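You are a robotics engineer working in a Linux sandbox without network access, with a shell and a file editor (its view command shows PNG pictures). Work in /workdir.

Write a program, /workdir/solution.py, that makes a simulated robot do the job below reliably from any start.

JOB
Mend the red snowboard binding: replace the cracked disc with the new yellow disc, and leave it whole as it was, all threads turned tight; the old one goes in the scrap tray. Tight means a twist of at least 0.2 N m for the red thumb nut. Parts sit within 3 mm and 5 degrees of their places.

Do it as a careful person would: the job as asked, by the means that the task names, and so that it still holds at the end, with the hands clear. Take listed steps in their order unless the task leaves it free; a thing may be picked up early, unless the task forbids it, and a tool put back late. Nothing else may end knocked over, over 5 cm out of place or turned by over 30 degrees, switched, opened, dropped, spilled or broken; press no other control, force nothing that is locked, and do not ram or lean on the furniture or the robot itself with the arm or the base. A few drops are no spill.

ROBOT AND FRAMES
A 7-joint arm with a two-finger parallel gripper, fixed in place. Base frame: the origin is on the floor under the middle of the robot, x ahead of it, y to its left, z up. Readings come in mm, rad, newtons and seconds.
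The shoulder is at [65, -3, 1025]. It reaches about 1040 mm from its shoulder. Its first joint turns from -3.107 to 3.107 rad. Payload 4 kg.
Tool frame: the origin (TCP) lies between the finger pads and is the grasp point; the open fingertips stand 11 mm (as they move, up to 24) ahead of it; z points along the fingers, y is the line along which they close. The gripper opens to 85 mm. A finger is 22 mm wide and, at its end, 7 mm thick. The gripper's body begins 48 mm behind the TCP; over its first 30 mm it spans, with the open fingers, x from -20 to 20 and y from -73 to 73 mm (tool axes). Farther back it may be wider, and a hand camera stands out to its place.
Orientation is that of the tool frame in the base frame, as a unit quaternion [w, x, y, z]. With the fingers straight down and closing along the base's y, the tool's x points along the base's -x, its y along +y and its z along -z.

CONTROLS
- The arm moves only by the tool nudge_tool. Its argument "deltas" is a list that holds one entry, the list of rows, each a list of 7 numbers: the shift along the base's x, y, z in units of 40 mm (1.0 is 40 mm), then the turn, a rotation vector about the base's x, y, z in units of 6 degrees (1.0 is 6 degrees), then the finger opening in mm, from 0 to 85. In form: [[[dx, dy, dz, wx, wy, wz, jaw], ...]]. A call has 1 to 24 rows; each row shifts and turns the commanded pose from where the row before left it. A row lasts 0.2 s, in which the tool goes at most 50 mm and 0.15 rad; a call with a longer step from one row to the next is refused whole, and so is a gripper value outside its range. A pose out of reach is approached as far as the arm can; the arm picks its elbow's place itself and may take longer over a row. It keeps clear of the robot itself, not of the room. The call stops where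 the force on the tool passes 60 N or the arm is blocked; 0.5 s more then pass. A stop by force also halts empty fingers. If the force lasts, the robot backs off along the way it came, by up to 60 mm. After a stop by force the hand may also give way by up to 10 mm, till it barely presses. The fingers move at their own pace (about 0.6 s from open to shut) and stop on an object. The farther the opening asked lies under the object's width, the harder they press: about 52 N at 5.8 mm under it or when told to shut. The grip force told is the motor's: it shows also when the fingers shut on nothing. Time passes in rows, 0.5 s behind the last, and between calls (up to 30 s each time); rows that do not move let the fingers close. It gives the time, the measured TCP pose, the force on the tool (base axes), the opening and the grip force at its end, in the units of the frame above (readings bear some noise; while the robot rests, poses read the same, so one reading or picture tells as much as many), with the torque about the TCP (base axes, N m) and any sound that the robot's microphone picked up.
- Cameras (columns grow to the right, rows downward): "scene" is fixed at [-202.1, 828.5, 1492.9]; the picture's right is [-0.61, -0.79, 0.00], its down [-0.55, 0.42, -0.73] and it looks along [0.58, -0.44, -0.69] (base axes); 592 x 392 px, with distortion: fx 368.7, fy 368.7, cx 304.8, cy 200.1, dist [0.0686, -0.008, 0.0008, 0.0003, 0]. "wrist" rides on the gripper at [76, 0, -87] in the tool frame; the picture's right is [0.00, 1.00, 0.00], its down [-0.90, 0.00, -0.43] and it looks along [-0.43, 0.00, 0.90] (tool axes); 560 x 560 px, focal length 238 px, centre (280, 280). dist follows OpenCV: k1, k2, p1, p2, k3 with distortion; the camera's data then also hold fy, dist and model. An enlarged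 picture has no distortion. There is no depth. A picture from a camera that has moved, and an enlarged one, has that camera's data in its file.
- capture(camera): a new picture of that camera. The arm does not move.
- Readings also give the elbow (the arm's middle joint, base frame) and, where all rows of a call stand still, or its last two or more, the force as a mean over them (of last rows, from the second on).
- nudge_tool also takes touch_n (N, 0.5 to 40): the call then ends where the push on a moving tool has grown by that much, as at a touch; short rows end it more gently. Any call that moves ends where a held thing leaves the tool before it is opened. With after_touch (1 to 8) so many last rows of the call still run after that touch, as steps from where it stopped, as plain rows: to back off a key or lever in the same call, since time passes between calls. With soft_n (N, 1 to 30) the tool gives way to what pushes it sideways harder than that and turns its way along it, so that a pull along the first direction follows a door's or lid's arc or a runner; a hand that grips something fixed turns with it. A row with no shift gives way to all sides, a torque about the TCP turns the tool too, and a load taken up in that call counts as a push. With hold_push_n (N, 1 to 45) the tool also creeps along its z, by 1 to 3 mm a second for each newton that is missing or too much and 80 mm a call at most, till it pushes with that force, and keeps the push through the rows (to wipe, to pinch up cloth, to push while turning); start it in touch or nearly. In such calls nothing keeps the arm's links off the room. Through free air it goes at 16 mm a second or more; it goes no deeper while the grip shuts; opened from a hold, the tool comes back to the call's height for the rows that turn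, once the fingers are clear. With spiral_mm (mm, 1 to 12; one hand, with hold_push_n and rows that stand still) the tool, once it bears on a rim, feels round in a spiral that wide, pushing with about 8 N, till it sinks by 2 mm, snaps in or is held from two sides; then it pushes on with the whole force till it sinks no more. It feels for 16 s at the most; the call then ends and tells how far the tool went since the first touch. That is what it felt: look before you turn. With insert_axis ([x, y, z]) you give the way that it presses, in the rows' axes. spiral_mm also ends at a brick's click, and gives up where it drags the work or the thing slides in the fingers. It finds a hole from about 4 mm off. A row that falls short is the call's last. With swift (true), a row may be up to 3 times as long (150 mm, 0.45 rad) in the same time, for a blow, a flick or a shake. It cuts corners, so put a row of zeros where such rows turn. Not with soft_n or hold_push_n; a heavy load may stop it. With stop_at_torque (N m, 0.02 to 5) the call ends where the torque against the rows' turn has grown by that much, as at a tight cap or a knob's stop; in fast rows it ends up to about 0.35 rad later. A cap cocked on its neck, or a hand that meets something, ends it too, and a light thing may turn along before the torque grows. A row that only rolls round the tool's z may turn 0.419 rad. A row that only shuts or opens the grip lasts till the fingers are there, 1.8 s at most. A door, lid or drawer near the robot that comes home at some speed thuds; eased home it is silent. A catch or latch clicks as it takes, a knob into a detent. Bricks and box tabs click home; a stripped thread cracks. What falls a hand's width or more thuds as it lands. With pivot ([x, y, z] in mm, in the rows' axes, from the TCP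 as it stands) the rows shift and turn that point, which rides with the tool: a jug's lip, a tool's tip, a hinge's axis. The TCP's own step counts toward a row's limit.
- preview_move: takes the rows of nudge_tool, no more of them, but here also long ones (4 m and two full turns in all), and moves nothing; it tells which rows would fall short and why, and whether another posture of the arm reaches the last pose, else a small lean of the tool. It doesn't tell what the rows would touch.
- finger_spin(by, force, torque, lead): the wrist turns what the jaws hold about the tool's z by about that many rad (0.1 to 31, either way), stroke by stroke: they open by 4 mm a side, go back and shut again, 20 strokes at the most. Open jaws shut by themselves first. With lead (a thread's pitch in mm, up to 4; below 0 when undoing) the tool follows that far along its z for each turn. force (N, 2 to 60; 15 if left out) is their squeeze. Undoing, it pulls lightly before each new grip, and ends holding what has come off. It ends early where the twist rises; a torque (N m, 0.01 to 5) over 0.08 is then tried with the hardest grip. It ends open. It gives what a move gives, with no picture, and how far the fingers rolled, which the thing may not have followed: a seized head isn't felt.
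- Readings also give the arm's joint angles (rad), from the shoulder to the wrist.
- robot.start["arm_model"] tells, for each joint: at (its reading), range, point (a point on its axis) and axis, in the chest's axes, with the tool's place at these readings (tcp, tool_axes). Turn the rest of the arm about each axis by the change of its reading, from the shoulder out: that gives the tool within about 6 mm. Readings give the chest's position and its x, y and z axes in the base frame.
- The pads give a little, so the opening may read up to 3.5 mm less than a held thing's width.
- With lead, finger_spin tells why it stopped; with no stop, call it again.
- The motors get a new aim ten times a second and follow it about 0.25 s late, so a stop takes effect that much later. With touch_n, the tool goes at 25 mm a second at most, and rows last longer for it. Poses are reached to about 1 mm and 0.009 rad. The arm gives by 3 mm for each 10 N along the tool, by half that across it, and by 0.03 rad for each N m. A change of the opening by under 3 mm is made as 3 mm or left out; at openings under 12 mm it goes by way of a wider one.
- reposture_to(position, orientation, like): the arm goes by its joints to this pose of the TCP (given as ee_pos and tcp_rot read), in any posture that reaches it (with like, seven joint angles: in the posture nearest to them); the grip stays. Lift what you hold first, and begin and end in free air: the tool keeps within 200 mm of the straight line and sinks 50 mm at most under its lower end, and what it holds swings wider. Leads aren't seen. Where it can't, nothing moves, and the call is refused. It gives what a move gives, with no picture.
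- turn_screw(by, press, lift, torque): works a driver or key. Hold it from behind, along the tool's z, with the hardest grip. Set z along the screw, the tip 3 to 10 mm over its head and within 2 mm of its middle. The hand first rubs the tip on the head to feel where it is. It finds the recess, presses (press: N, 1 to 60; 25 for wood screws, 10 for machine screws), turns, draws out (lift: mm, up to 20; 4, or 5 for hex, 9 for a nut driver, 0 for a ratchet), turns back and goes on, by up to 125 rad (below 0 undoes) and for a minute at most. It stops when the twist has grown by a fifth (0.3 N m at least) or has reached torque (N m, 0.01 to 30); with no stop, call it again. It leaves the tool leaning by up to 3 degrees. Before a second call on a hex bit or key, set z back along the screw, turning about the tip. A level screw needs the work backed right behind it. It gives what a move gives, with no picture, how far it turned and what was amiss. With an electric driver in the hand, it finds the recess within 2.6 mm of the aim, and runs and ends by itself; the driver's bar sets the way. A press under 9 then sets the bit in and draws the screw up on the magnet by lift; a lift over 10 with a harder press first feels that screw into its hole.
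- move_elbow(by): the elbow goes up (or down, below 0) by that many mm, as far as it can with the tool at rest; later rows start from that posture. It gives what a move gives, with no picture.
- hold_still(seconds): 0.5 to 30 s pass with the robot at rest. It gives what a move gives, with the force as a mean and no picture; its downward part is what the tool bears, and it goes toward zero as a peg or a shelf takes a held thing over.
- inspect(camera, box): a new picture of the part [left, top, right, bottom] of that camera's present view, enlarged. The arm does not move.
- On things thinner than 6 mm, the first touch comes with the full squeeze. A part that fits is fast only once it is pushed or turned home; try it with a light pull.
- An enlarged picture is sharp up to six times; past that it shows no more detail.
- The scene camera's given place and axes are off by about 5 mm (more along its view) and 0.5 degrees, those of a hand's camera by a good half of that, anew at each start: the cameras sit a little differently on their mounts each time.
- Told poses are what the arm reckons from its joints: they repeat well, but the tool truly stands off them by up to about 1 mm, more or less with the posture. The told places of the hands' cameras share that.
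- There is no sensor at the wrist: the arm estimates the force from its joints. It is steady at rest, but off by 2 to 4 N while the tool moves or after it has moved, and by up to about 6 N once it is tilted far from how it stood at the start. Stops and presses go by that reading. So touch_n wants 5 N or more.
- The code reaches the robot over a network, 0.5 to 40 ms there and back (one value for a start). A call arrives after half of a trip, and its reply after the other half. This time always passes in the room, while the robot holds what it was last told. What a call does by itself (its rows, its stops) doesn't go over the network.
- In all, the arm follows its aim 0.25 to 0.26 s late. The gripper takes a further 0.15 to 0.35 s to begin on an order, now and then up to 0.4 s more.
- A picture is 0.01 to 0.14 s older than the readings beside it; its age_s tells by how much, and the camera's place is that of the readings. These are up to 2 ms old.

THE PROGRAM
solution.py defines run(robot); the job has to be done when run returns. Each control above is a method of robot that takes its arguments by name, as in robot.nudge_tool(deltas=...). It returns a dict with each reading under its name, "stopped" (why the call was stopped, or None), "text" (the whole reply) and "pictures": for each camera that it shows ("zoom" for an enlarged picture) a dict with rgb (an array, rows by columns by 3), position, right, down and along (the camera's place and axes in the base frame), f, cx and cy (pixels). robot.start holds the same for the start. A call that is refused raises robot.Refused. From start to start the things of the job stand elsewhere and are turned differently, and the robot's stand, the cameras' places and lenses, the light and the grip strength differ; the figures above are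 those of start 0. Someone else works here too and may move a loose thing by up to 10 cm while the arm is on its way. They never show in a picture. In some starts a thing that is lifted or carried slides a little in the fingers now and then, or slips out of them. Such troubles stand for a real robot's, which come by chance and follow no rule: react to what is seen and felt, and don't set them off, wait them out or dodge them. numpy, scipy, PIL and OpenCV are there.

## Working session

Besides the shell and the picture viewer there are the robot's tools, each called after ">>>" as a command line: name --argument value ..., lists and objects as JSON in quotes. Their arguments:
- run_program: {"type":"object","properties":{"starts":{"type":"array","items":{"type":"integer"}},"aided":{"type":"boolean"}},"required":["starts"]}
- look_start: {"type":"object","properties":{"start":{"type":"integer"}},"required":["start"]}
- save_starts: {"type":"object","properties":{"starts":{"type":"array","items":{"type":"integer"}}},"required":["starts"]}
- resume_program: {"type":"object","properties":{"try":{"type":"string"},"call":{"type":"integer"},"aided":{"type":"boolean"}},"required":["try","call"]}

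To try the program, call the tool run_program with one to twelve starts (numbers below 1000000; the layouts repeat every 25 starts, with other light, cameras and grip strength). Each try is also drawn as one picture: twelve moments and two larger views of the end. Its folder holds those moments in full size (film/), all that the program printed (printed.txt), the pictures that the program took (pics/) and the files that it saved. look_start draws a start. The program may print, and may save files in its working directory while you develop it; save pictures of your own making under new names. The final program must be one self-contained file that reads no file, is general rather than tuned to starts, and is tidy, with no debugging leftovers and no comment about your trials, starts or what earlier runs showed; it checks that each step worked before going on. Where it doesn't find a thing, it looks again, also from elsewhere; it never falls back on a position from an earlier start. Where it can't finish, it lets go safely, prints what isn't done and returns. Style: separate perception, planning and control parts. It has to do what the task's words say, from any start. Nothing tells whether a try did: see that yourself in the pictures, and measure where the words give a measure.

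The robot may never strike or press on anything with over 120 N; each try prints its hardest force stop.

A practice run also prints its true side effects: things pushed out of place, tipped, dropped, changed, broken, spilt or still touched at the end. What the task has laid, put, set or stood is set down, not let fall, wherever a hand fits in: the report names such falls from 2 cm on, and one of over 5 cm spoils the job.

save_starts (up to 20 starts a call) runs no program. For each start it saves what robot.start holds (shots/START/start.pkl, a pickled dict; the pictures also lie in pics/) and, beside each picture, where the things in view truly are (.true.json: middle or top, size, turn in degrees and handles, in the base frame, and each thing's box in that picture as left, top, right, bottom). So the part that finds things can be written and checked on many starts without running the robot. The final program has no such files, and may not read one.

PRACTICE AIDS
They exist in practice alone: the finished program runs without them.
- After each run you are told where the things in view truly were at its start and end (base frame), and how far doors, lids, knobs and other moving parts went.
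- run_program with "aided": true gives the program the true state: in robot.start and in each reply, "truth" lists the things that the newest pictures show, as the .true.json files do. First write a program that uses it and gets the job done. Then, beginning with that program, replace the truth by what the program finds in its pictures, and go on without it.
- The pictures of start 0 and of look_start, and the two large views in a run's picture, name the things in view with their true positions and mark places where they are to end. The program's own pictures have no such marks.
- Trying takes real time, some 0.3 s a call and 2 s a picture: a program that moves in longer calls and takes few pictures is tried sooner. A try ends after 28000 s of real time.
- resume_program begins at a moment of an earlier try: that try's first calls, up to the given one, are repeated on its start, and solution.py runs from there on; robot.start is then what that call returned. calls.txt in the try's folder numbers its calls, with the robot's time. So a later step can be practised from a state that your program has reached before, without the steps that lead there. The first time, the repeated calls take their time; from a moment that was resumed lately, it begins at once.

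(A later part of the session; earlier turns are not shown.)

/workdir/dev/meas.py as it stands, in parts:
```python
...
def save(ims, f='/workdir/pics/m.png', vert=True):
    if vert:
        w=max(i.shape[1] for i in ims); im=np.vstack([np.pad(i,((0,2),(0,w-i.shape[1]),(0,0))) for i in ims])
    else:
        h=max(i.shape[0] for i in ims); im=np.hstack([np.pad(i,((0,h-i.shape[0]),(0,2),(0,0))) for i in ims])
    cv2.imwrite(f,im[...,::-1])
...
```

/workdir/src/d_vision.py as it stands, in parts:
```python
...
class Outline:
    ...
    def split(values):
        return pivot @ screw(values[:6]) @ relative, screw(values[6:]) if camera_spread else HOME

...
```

View /tmp/cards0.png

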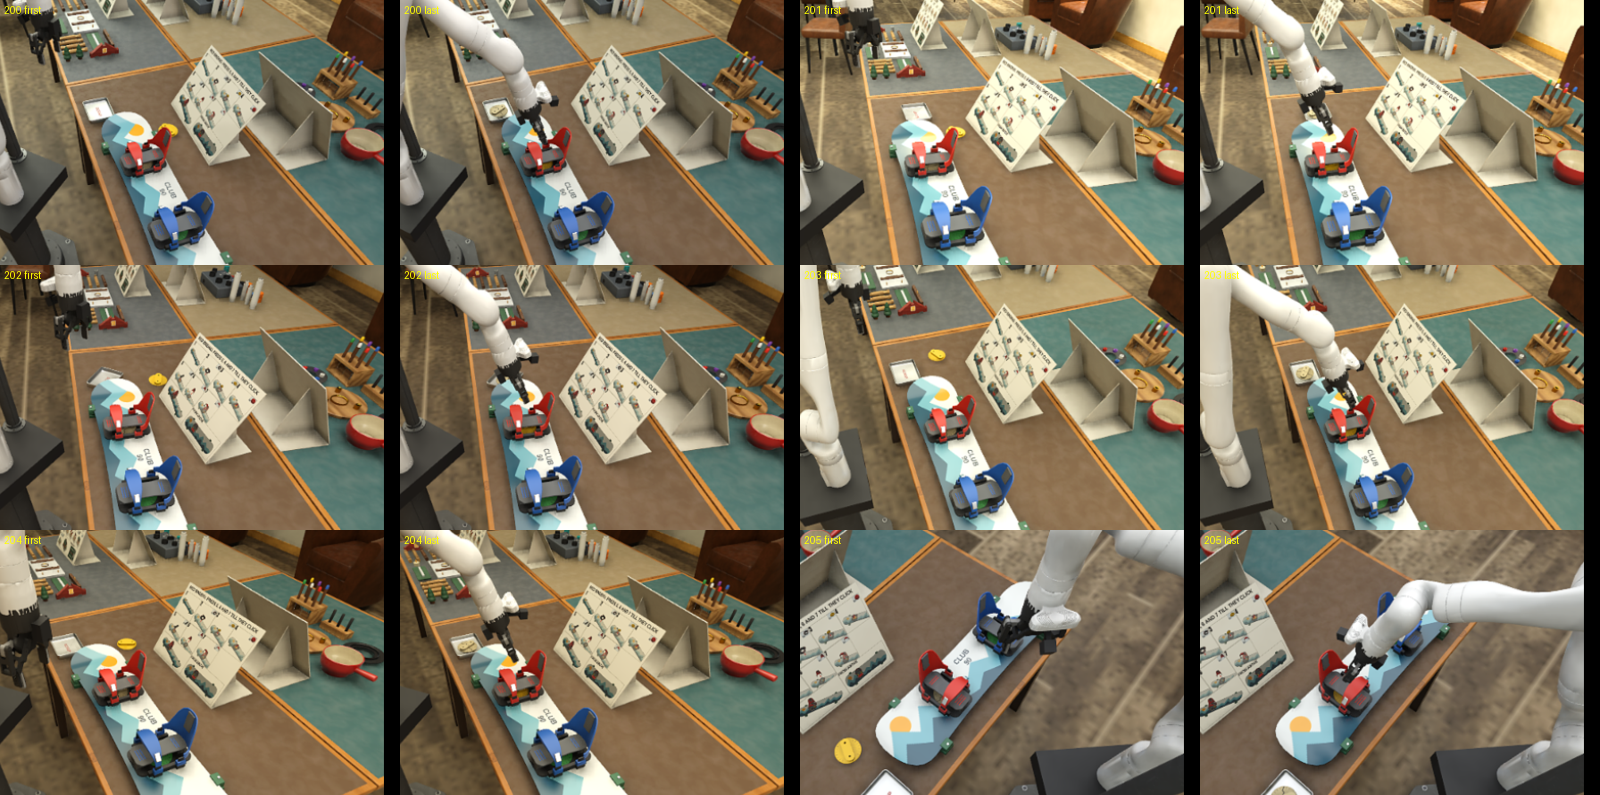

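View /tmp/cards1.png

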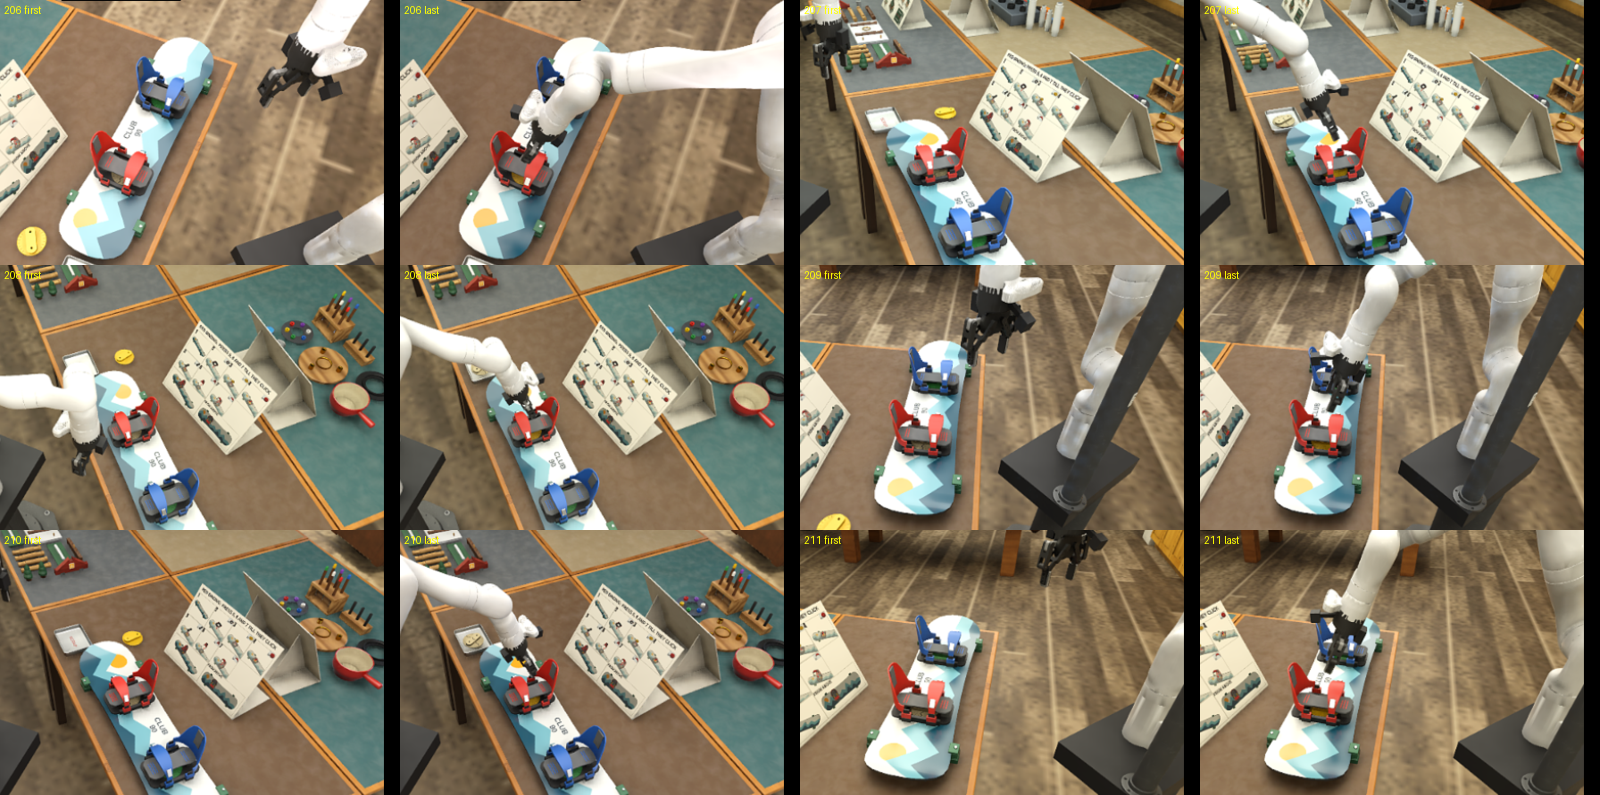

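View /tmp/ends.png

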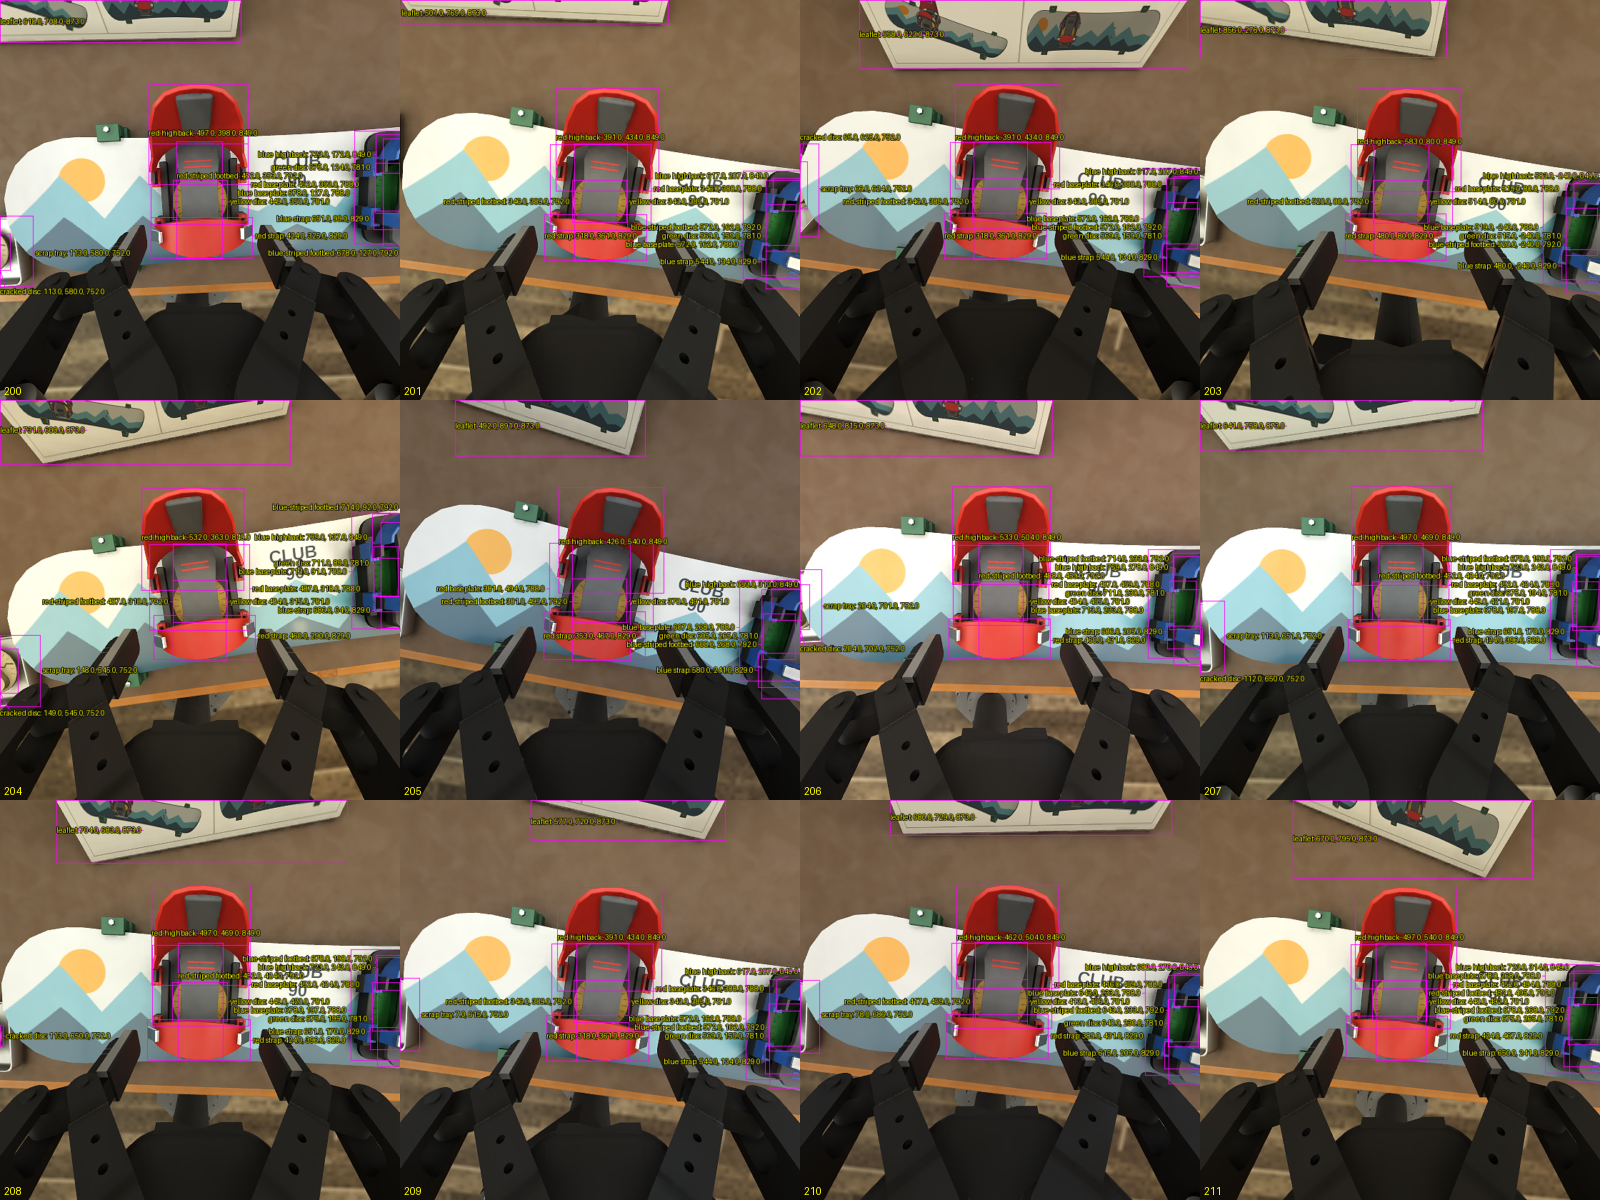

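```bash
cd /workdir && grep -n -i -E 'symmetr|half.turn|twofold|def disc|def new_disc|def old_disc' solution.py; sed -n 255,312p solution.py; sed -n 1515,1530p solution.py; sed -n 1925,2142p solution.py
```

```text
289:def disc_mesh(material):
438:def disc_grips(tilts=(0, 10, 20, 25, 30, 35, 40, 45, 50, -15, -30)):
                       block(x, side * SOCKET_Y, 13.8, 6.3, 5, 17.8, DARK)]
    for x in (-64.2, 68.2):
        solids.append(turned(x, ((5, 4), (10.6, 4), (14, 1.9)), RED, 3))
    return Mesh(solids)


def highback_mesh():
    foot, rim = HIGHBACK_FOOT, HIGHBACK_RIM
    out = WALL * unit(np.cross(np.gradient(foot, axis=0), (0, 0, 1)))
    cushion = block(-2.05, 0, 2.05, 15.2, 0, 58.3, GREY, shift(92.3, 0, 74.3) @ rot_y(9.2))
    return Mesh([loft(np.stack([foot, rim, rim - out, foot - out], 1), RED), cushion] + tabs(HIGHBACK_X))


def strap_mesh():
    """An arch whose knots give its half width, its outer face and its thickness."""
    knots = mirrored([(21.8, 0, 94.3, 9.1), (21, 16.5, 92.6, 8.8), (18.7, 31.8, 87.7, 7.9), (15.7, 44.4, 80.4, 6.8),
                      (12.4, 54.8, 70.7, 5.6), (9.5, 61.9, 57.5, 4.3), (8.7, 64.3, 44.3, 3.6)])
    edge, thickness = np.hsplit(CubicSpline(np.arange(13), knots)(np.linspace(0, 12, 25)), [3])
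    half, arch = edge * (1, 0, 0), edge * (0, 1, 1) + (STRAP_X, 0, 0)
    inward = thickness * unit(np.cross(np.gradient(arch, axis=0), (1, 0, 0)))
    band = loft(np.stack([arch - half, arch + half, arch + half + inward, arch - half + inward], 1), RED)
    buckles = [block(0, 0, 6.8, 11.3, -2.3, 2.3, METAL, shift(STRAP_X, side * 55.9, 73.9) @ rot_x(-side * 49.1))
               for side in (-1, 1)]
    return Mesh([band] + buckles + tabs(STRAP_X))


def footbed_mesh():
    widths = [(-83.4, 23.6), (-69.4, 37.6), (-44.8, 37.7), (-14.5, 26.8), (30, 26.8), (59.1, 30.4), (82.2, 27.8),
              (92.8, 12.6)]
    sole = loft([[(x, -y, 28.9), (x, y, 28.9), (x, y, FOOTBED_TOP), (x, -y, FOOTBED_TOP)] for x, y in widths], GREY)
    stripes = [block(x, 0, 1.6, 20.1, 33, 34, RED) for x in (-68.3, -60.3, -52.3, 51.8, 59.8)]
    return Mesh([sole, block(-67, 0, 13.6, 21.8, 5, 28.9, GREY), block(68.3, 0, 12.8, 21.7, 5, 28.9, GREY)] + stripes)


def disc_mesh(material):
    holes = [prism(circle(side * STUD_X, 3.4, 3), BAR_TOP - 1, BAR_TOP + 0.15, DARK) for side in (-1, 1)]
    return Mesh([prism(circle(0, 43.9, 10), FLANGE_BOTTOM, FLANGE_TOP, material),
                 prism(circle(0, 38), 0.5, FLANGE_BOTTOM, material),
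                 prism(rounded(0, 0, 40.4, 15.3, 15.3), FLANGE_TOP, BAR_TOP + 0.1, material)] + holes)


def nut_mesh():
    bore = prism(circle(0, 3.2, 3), -0.05, NUT_HEIGHT + 0.05, SLOT)
    return Mesh([turned(0, ((0, 11.2), (1, NUT_RADIUS), (9, NUT_RADIUS), (NUT_HEIGHT, 11.7)), RED), bore])


def studs_mesh():
    return Mesh([prism(circle(side * STUD_X, 2.6, 3), 0, 23, METAL) for side in (-1, 1)])


def tray_mesh():
    """The tray with its walls drawn in, since only its brim makes a sharp outline."""
    foot, brim, lip, floor = (np.insert(rounded(0, 0, 75 - inset, 62.5 - inset, radius, 3), 2, z, axis=1)
                              for inset, radius, z in ((15, 4, 0), (0, 12, 23.5), (3, 9, 23.5), (14, 4, 4)))
    sections = np.stack([foot, brim, lip, floor], 1)
    return Mesh([loft([foot, floor], PALE), loft(sections[:7], PALE), loft(sections[[6, 7, 8, 9, 10, 11, 0]], PALE)])


        start, turn = raised(self.aim, rise), twist - self.reach.twist(self.aim)
        count = int(abs(turn) / 22) + 1
        return self.send([start] + [start @ rot_z(-turn * k / count) for k in range(1, count + 1)], **options)

    def tighten(self, torque):
        """Turn what lies between the fingers clockwise to that torque; returns whether it was reached."""
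        for _ in range(4):
            self.note(self.robot.finger_spin(by=15, force=30, torque=torque, lead=PITCH))
            self.aim, self.jaw = self.tool, self.width
            if "torque asked for" in self.reply["text"]:
                return True
        return False


# ================================================================ control: looking, holding and carrying


# ================================================================ control: the job

NUT_TORQUE = 0.35
NUT_GRIP = 26.0     # height of the TCP over the underside of a nut that is turned
ROLLING_LIFT = 13.0


class Job(Worker):
    """The steps of the repair."""

    def steps(self):
        bench = self.bench
        clipped = [bench.strap, bench.highback, bench.footbed]
        yield "find the binding", self.survey
        yield "find the scrap tray", self.find_tray
        yield "find the yellow disc", partial(self.search, bench.new_disc)
        for part in clipped:
            yield f"take off the {part.name}", partial(self.bring, part, [part.park], self.set_down)
        yield "note how the baseplate lies", self.note_baseplate
        for nut in bench.nuts:
            yield "take off a thumb nut", partial(self.bring, nut, [nut.park], self.set_down, self.unscrew)
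        yield "put the cracked disc in the scrap tray", self.scrap_old_disc
        yield "keep the baseplate in its place", self.straighten_baseplate
        yield "fit the yellow disc", partial(self.bring, bench.new_disc, [HOME, rot_z(180)], self.seat)
        yield "keep the baseplate straight", self.straighten_baseplate
        for nut in bench.nuts:
            homes = [nut.home @ turn for turn in yaws(360, 30)]
            yield "tighten a thumb nut", partial(self.bring, nut, homes, self.screw_on, self.unscrew)
        yield "see how the baseplate lies", self.measure_baseplate
        for part in reversed(clipped):
            yield f"click the {part.name} home", partial(self.refit, part)
        yield "check the mended binding", self.check

    # ---------------------------------------------------------------- the baseplate, which is loose without the nuts

    def note_baseplate(self):
        """See how far a fit of the baseplate is off while it is still clamped."""
        plate = self.bench.baseplate
        self.locate(plate)
        plate.sighting, plate.pose = (HOME, plate.pose), HOME

    def measure_baseplate(self):
        plate = self.bench.baseplate
        self.locate(plate)
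        plate.pose = plate.pose @ inv(plate.sighting[1])

    def straighten_baseplate(self):
        plate = self.bench.baseplate
        for _ in range(3):
            self.measure_baseplate()
            if within(plate.pose, HOME, 1.3, 2):
                return
            plate.fast = True
            self.bring(plate, [HOME], self.slide_to, lambda _: True)

    def slide_to(self, goal):
        self.arm.feel(goal @ self.hold, 15)
        self.follow()
        self.let_go(self.grip.opening)
        return True

    # ---------------------------------------------------------------- the nuts

    def unscrew(self, nut):
        """Turn the nut in the fingers off its stud, if it is on one, and lift it."""
        if nut.is_over_home():
            self.hold = hand_pose((0, 0, NUT_GRIP), 0)
            for stroke in range(14):
                if stroke:
                    self.regrip(-WIDEST_TWIST)
                self.arm.roll_to(WIDEST_TWIST, 0.9)
                if (stroke > 4 or not nut.fast) and not self.arm.is_held_down():
                    break
            self.follow()
            nut.fast = False
        return self.lift(nut)

    def regrip(self, twist, point=None):
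        """Open, roll back, and shut on the nut again, there or with the TCP at `point`."""
        self.arm.set_jaw(34)
        if point is not None:
            self.arm.settle(hand_pose(point, lean_and_facing(self.arm.aim)[1]))
        self.arm.roll_to(twist)
        self.arm.set_jaw(0)

    def start_thread(self, goal):
        """Set the nut on its stud and give it one stroke; returns whether the thread has taken it."""
        nut = self.load
        goal = goal @ rot_z(self.reach.outward(goal[:3, 3]) + WIDEST_TWIST - lean_and_facing(goal @ self.hold)[1])
        self.hover(goal, nut.entry + 5)
        for _ in range(2):
            if self.arm.feel(raised(goal, nut.entry - 3) @ self.hold, 6) < 6:
                break
        start = raised(self.arm.aim, -1.5)
        self.arm.send([about(goal[:3, 3], rot_z(-angle)) @ start for angle in np.arange(0, 2 * WIDEST_TWIST + 1, 8)])
        return self.arm.is_held_down()

    def turn_over(self):
        """Set the nut down, roll it onto its edge and, with a new grip, on to its other face."""
        nut = self.load
        self.locate(self.bench.footbed)
        place = self.planner.rolling_place(nut)
        goal = None if place is None else self.carry_on([place @ turn for turn in yaws(360, 30)])
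        if goal is None:
            self.put_aside()
        elif self.set_down(goal):
            place = shift(*(nut.pose - place)[:2, 3]) @ place
            for height in (NUT_HEIGHT / 2, NUT_RADIUS):
                self.roll_nut([place @ grip.pose for grip in rolling_grips(height, ROLLING_LIFT)])
            self.arm.move(backed(self.arm.aim, STAND_OFF))
            self.locate(nut)

    def roll_nut(self, swing):
        """Take the nut that lies under the first pose, swing it, and swing back with the open fingers round it."""
        if not within(self.arm.aim, swing[0], 3, 2):
            self.go(swing[0], 34)
        self.arm.settle(swing[0])
        self.arm.feel(raised(swing[0], -ROLLING_LIFT), 9)
        self.arm.set_jaw(0)
        self.arm.move(swing[0], 5)
        self.arm.send(swing)
        self.arm.settle(swing[-1])
        self.arm.feel(raised(swing[-1], -ROLLING_LIFT - 2), 6)
        self.arm.set_jaw(34)
        self.arm.move(swing[-1], 5)
        self.arm.send(swing[::-1])

    def screw_on(self, goal):
        """Run the nut down its stud and tighten it; returns whether it got tight at the bottom."""
        nut = self.load
        if not any(self.start_thread(goal) for _ in range(3)):
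            self.turn_over()        # its faces look alike, but only one takes the thread
            return False
        for stroke in range(6):
            self.regrip(WIDEST_TWIST, None if stroke else apply(goal, (0, 0, nut.entry - 0.5 + NUT_GRIP)))
            if self.arm.roll_to(-WIDEST_TWIST, -0.9, stop_at_torque=0.3):
                break
        tight = self.arm.tighten(NUT_TORQUE)
        nut.pose = goal
        self.let_go(self.grip.opening)
        nut.fast = tight and self.touch(apply(goal, (0, 0, NUT_HEIGHT)), 12) < 2
        if not nut.fast:
            self.locate(nut)
        return nut.fast

    # ---------------------------------------------------------------- the discs

    def scrap_old_disc(self):
        tray, disc = self.bench.tray, self.bench.old_disc
        for _ in range(4):
            self.bring(disc, self.tray_places(), self.lay_in_tray)
            if not self.confirm(tray):
                self.find_tray()
            if length(disc.middle - tray.middle) < 32:
                return
        raise Trouble("the cracked disc does not stay in the scrap tray")

    def tray_places(self):
        return [self.bench.tray.pose @ shift(0, 0, 3.5) @ turn for turn in yaws(360, 30)]

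    def lay_in_tray(self, goal):
        """Bring the load over the tray, follow the tray if it has been moved, and set the load down."""
        tray = self.bench.tray
        for _ in range(3):
            self.go(raised(goal, 38) @ self.hold)
            if not self.confirm(tray):
                self.find_tray()
            if length((tray.pose - goal)[:2, 3]) < 5:
                self.set_down(goal)
                return True
            goal = self.carry_on(self.tray_places())
            if goal is None:
                break
        self.put_aside()
        return True

    def seat(self, goal):
        """Put the disc over the studs; returns whether it lies flat in the baseplate."""
        disc = self.load
        for _ in range(4):
            self.hover(goal, disc.entry + 4)
            if self.lower_into(goal):
                disc.pose = goal
                self.let_go(self.grip.opening)
                if not self.look_at(disc):
                    self.search(disc)
                seated = within(disc.pose, goal, 2.5, 4)
                disc.pose = goal if seated else disc.pose
                return seated
            self.arm.move(raised(self.arm.tool, 15))
        return self.put_aside()

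    # ---------------------------------------------------------------- the parts that click in

    def refit(self, part):
        part.home = self.bench.baseplate.pose
        self.bring(part, [part.home], self.click_home)

    def check(self):
        """See that all stands as it should, with the hand well clear of it."""
        bench = self.bench
        for part in (bench.strap, bench.highback, bench.footbed):
            if not (self.look_at(part) and within(part.pose, HOME, 3, 5, part.mesh.middle)):
                raise Trouble(f"the {part.name} is not seen in its place")


def run(robot):
    job = Job(robot)
    steps = list(job.steps())
    for done, (_, step) in enumerate(steps):
        try:
            step()
        except (Trouble, robot.Refused) as trouble:
            job.give_up()
            print(f"Stopped: {trouble}. Not done: " + "; ".join(name for name, _ in steps[done:]) + ".")
            return
    print("The binding is mended and the cracked disc lies in the scrap tray.")
```

```bash
cd /workdir && ls; ls shots | head -60 | tr '\n' ' '; echo; cat shots/0/pics/*wrist*.true.json 2>/dev/null | head -c 3000; echo; ls runs/041_start202/pics | wc -l; ls *.md notes* 2>/dev/null
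```

```text
bak
dev
pics
runs
shots
solution.py
src
start0
0 1 10 11 12 13 14 15 16 17 18 19 2 20 21 22 23 24 3 4 5 6 7 8 9 
{"time_s": 0.0, "things": [{"name": "red baseplate", "centre": [452.0, 353.0, 788.0], "size": [138.0, 180.0, 33.0], "yaw": -45.0, "tilt": 0, "foot_top_z": [772.0, 805.0], "box": [216, 277, 314, 363]}, {"name": "yellow disc", "centre": [465.0, 607.0, 748.0], "size": [88.0, 88.0, 16.0], "yaw": -120.0, "tilt": 0, "foot_top_z": [740.0, 756.0], "box": [370, 299, 414, 334]}, {"name": "red-striped footbed", "centre": [452.0, 353.0, 792.0], "size": [76.0, 177.0, 29.0], "yaw": -45.0, "tilt": 0, "foot_top_z": [777.0, 806.0], "box": [219, 287, 305, 362]}, {"name": "red highback", "centre": [497.0, 398.0, 849.0], "size": [129.0, 76.0, 119.0], "yaw": -45.0, "tilt": 0, "foot_top_z": [790.0, 909.0], "box": [252, 318, 322, 417]}, {"name": "red strap", "centre": [424.0, 325.0, 829.0], "size": [132.0, 44.0, 77.0], "yaw": -45.0, "tilt": 0, "foot_top_z": [790.0, 867.0], "box": [218, 291, 279, 356]}, {"name": "cracked disc", "centre": [449.0, 350.0, 781.0], "size": [88.0, 88.0, 16.0], "yaw": -45.0, "tilt": 0, "foot_top_z": [772.0, 789.0], "box": [261, 300, 288, 328]}, {"name": "bind scrap", "top": [113.0, 580.0, 744.0], "size": [144.0, 119.0], "yaw": -45.0}, {"name": "scrap tray", "centre": [113.0, 580.0, 752.0], "size": [150.0, 125.0, 24.0], "yaw": -45.0, "tilt": 0, "foot_top_z": [740.0, 764.0], "box": [357, 11, 502, 181]}]}
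162
```

```bash
cd /workdir && python3 - <<'E'
from PIL import Image, ImageDraw
import glob, numpy as np, cv2
# the pictures with the largest patch of disc yellow, on the table and when seated
out=[]
for s in (202,200,205,207):
    fs=sorted(glob.glob(f'runs/041_start{s}/pics/*.png'))
    sc=[]
    for f in fs:
        a=cv2.imread(f); h=cv2.cvtColor(a,cv2.COLOR_BGR2HSV)
        m=((h[...,0]>21)&(h[...,0]<32)&(h[...,1]>150)&(h[...,2]>120)).astype(np.uint8)
        n,l,st,c=cv2.connectedComponentsWithStats(m)
        if n>1:
            k=1+st[1:,4].argmax(); sc.append((st[k,4]/m.size,f,st[k]))
    early=[x for x in sc if int(x[1].split('/')[-1][:3])<330]
    late=[x for x in sc if int(x[1].split('/')[-1][:3])>=330]
    for grp in (early,late):
        _,f,st=max(grp,key=lambda x:x[0]); out.append((f,st))
im=Image.new('RGB',(400*4,800))
for i,(f,st) in enumerate(out):
    a=Image.open(f).convert('RGB'); cx,cy=st[0]+st[2]/2,st[1]+st[3]/2; r=max(st[2],st[3])*.65
    a=a.crop((int(cx-r),int(cy-r),int(cx+r),int(cy+r))).resize((400,400),Image.LANCZOS)
    ImageDraw.Draw(a).text((4,4),f[5:],fill=(255,255,255))
    im.paste(a,((i//2)*400,(i%2)*400))
im.save('/tmp/discs.png')
E
ls pics dev | head -150 | tr '\n' ' '
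```

```text
dev: NOTES.md X0.npy ba.py brief.sh core.py dbg.py e1.py e2.py e3.py e4.py e5.py e6.py e7.py e8.py e9.py ed.py exp.py fitshape.py inject.py lay.py layouts.py lib.py lib_old.py meas.py mk.sh mki.py mkr.py mont.py p1.py p2.py p3.py q.py res.py shape.pkl shapes.py t1.py t10.py t11.py t12.py t13.py t14.py t15.py t16.py t17.py t18.py t19.py t2.py t20.py t21.py t22.py t23.py t24.py t25.py t26.py t27.py t28.py t29.py t3.py t30.py t31.py t32.py t33.py t34.py t35.py t36.py t37.py t38.py t39.py t4.py t40.py t41.py t42.py t43.py t44.py t45.py t46.py t47.py t48.py t49.py t5.py t50.py t51.py t52.py t6.py t7.py t8.py t9.py track.py x1.py  pics: m.png m2.png m_scene.png m_wrist.png 
```

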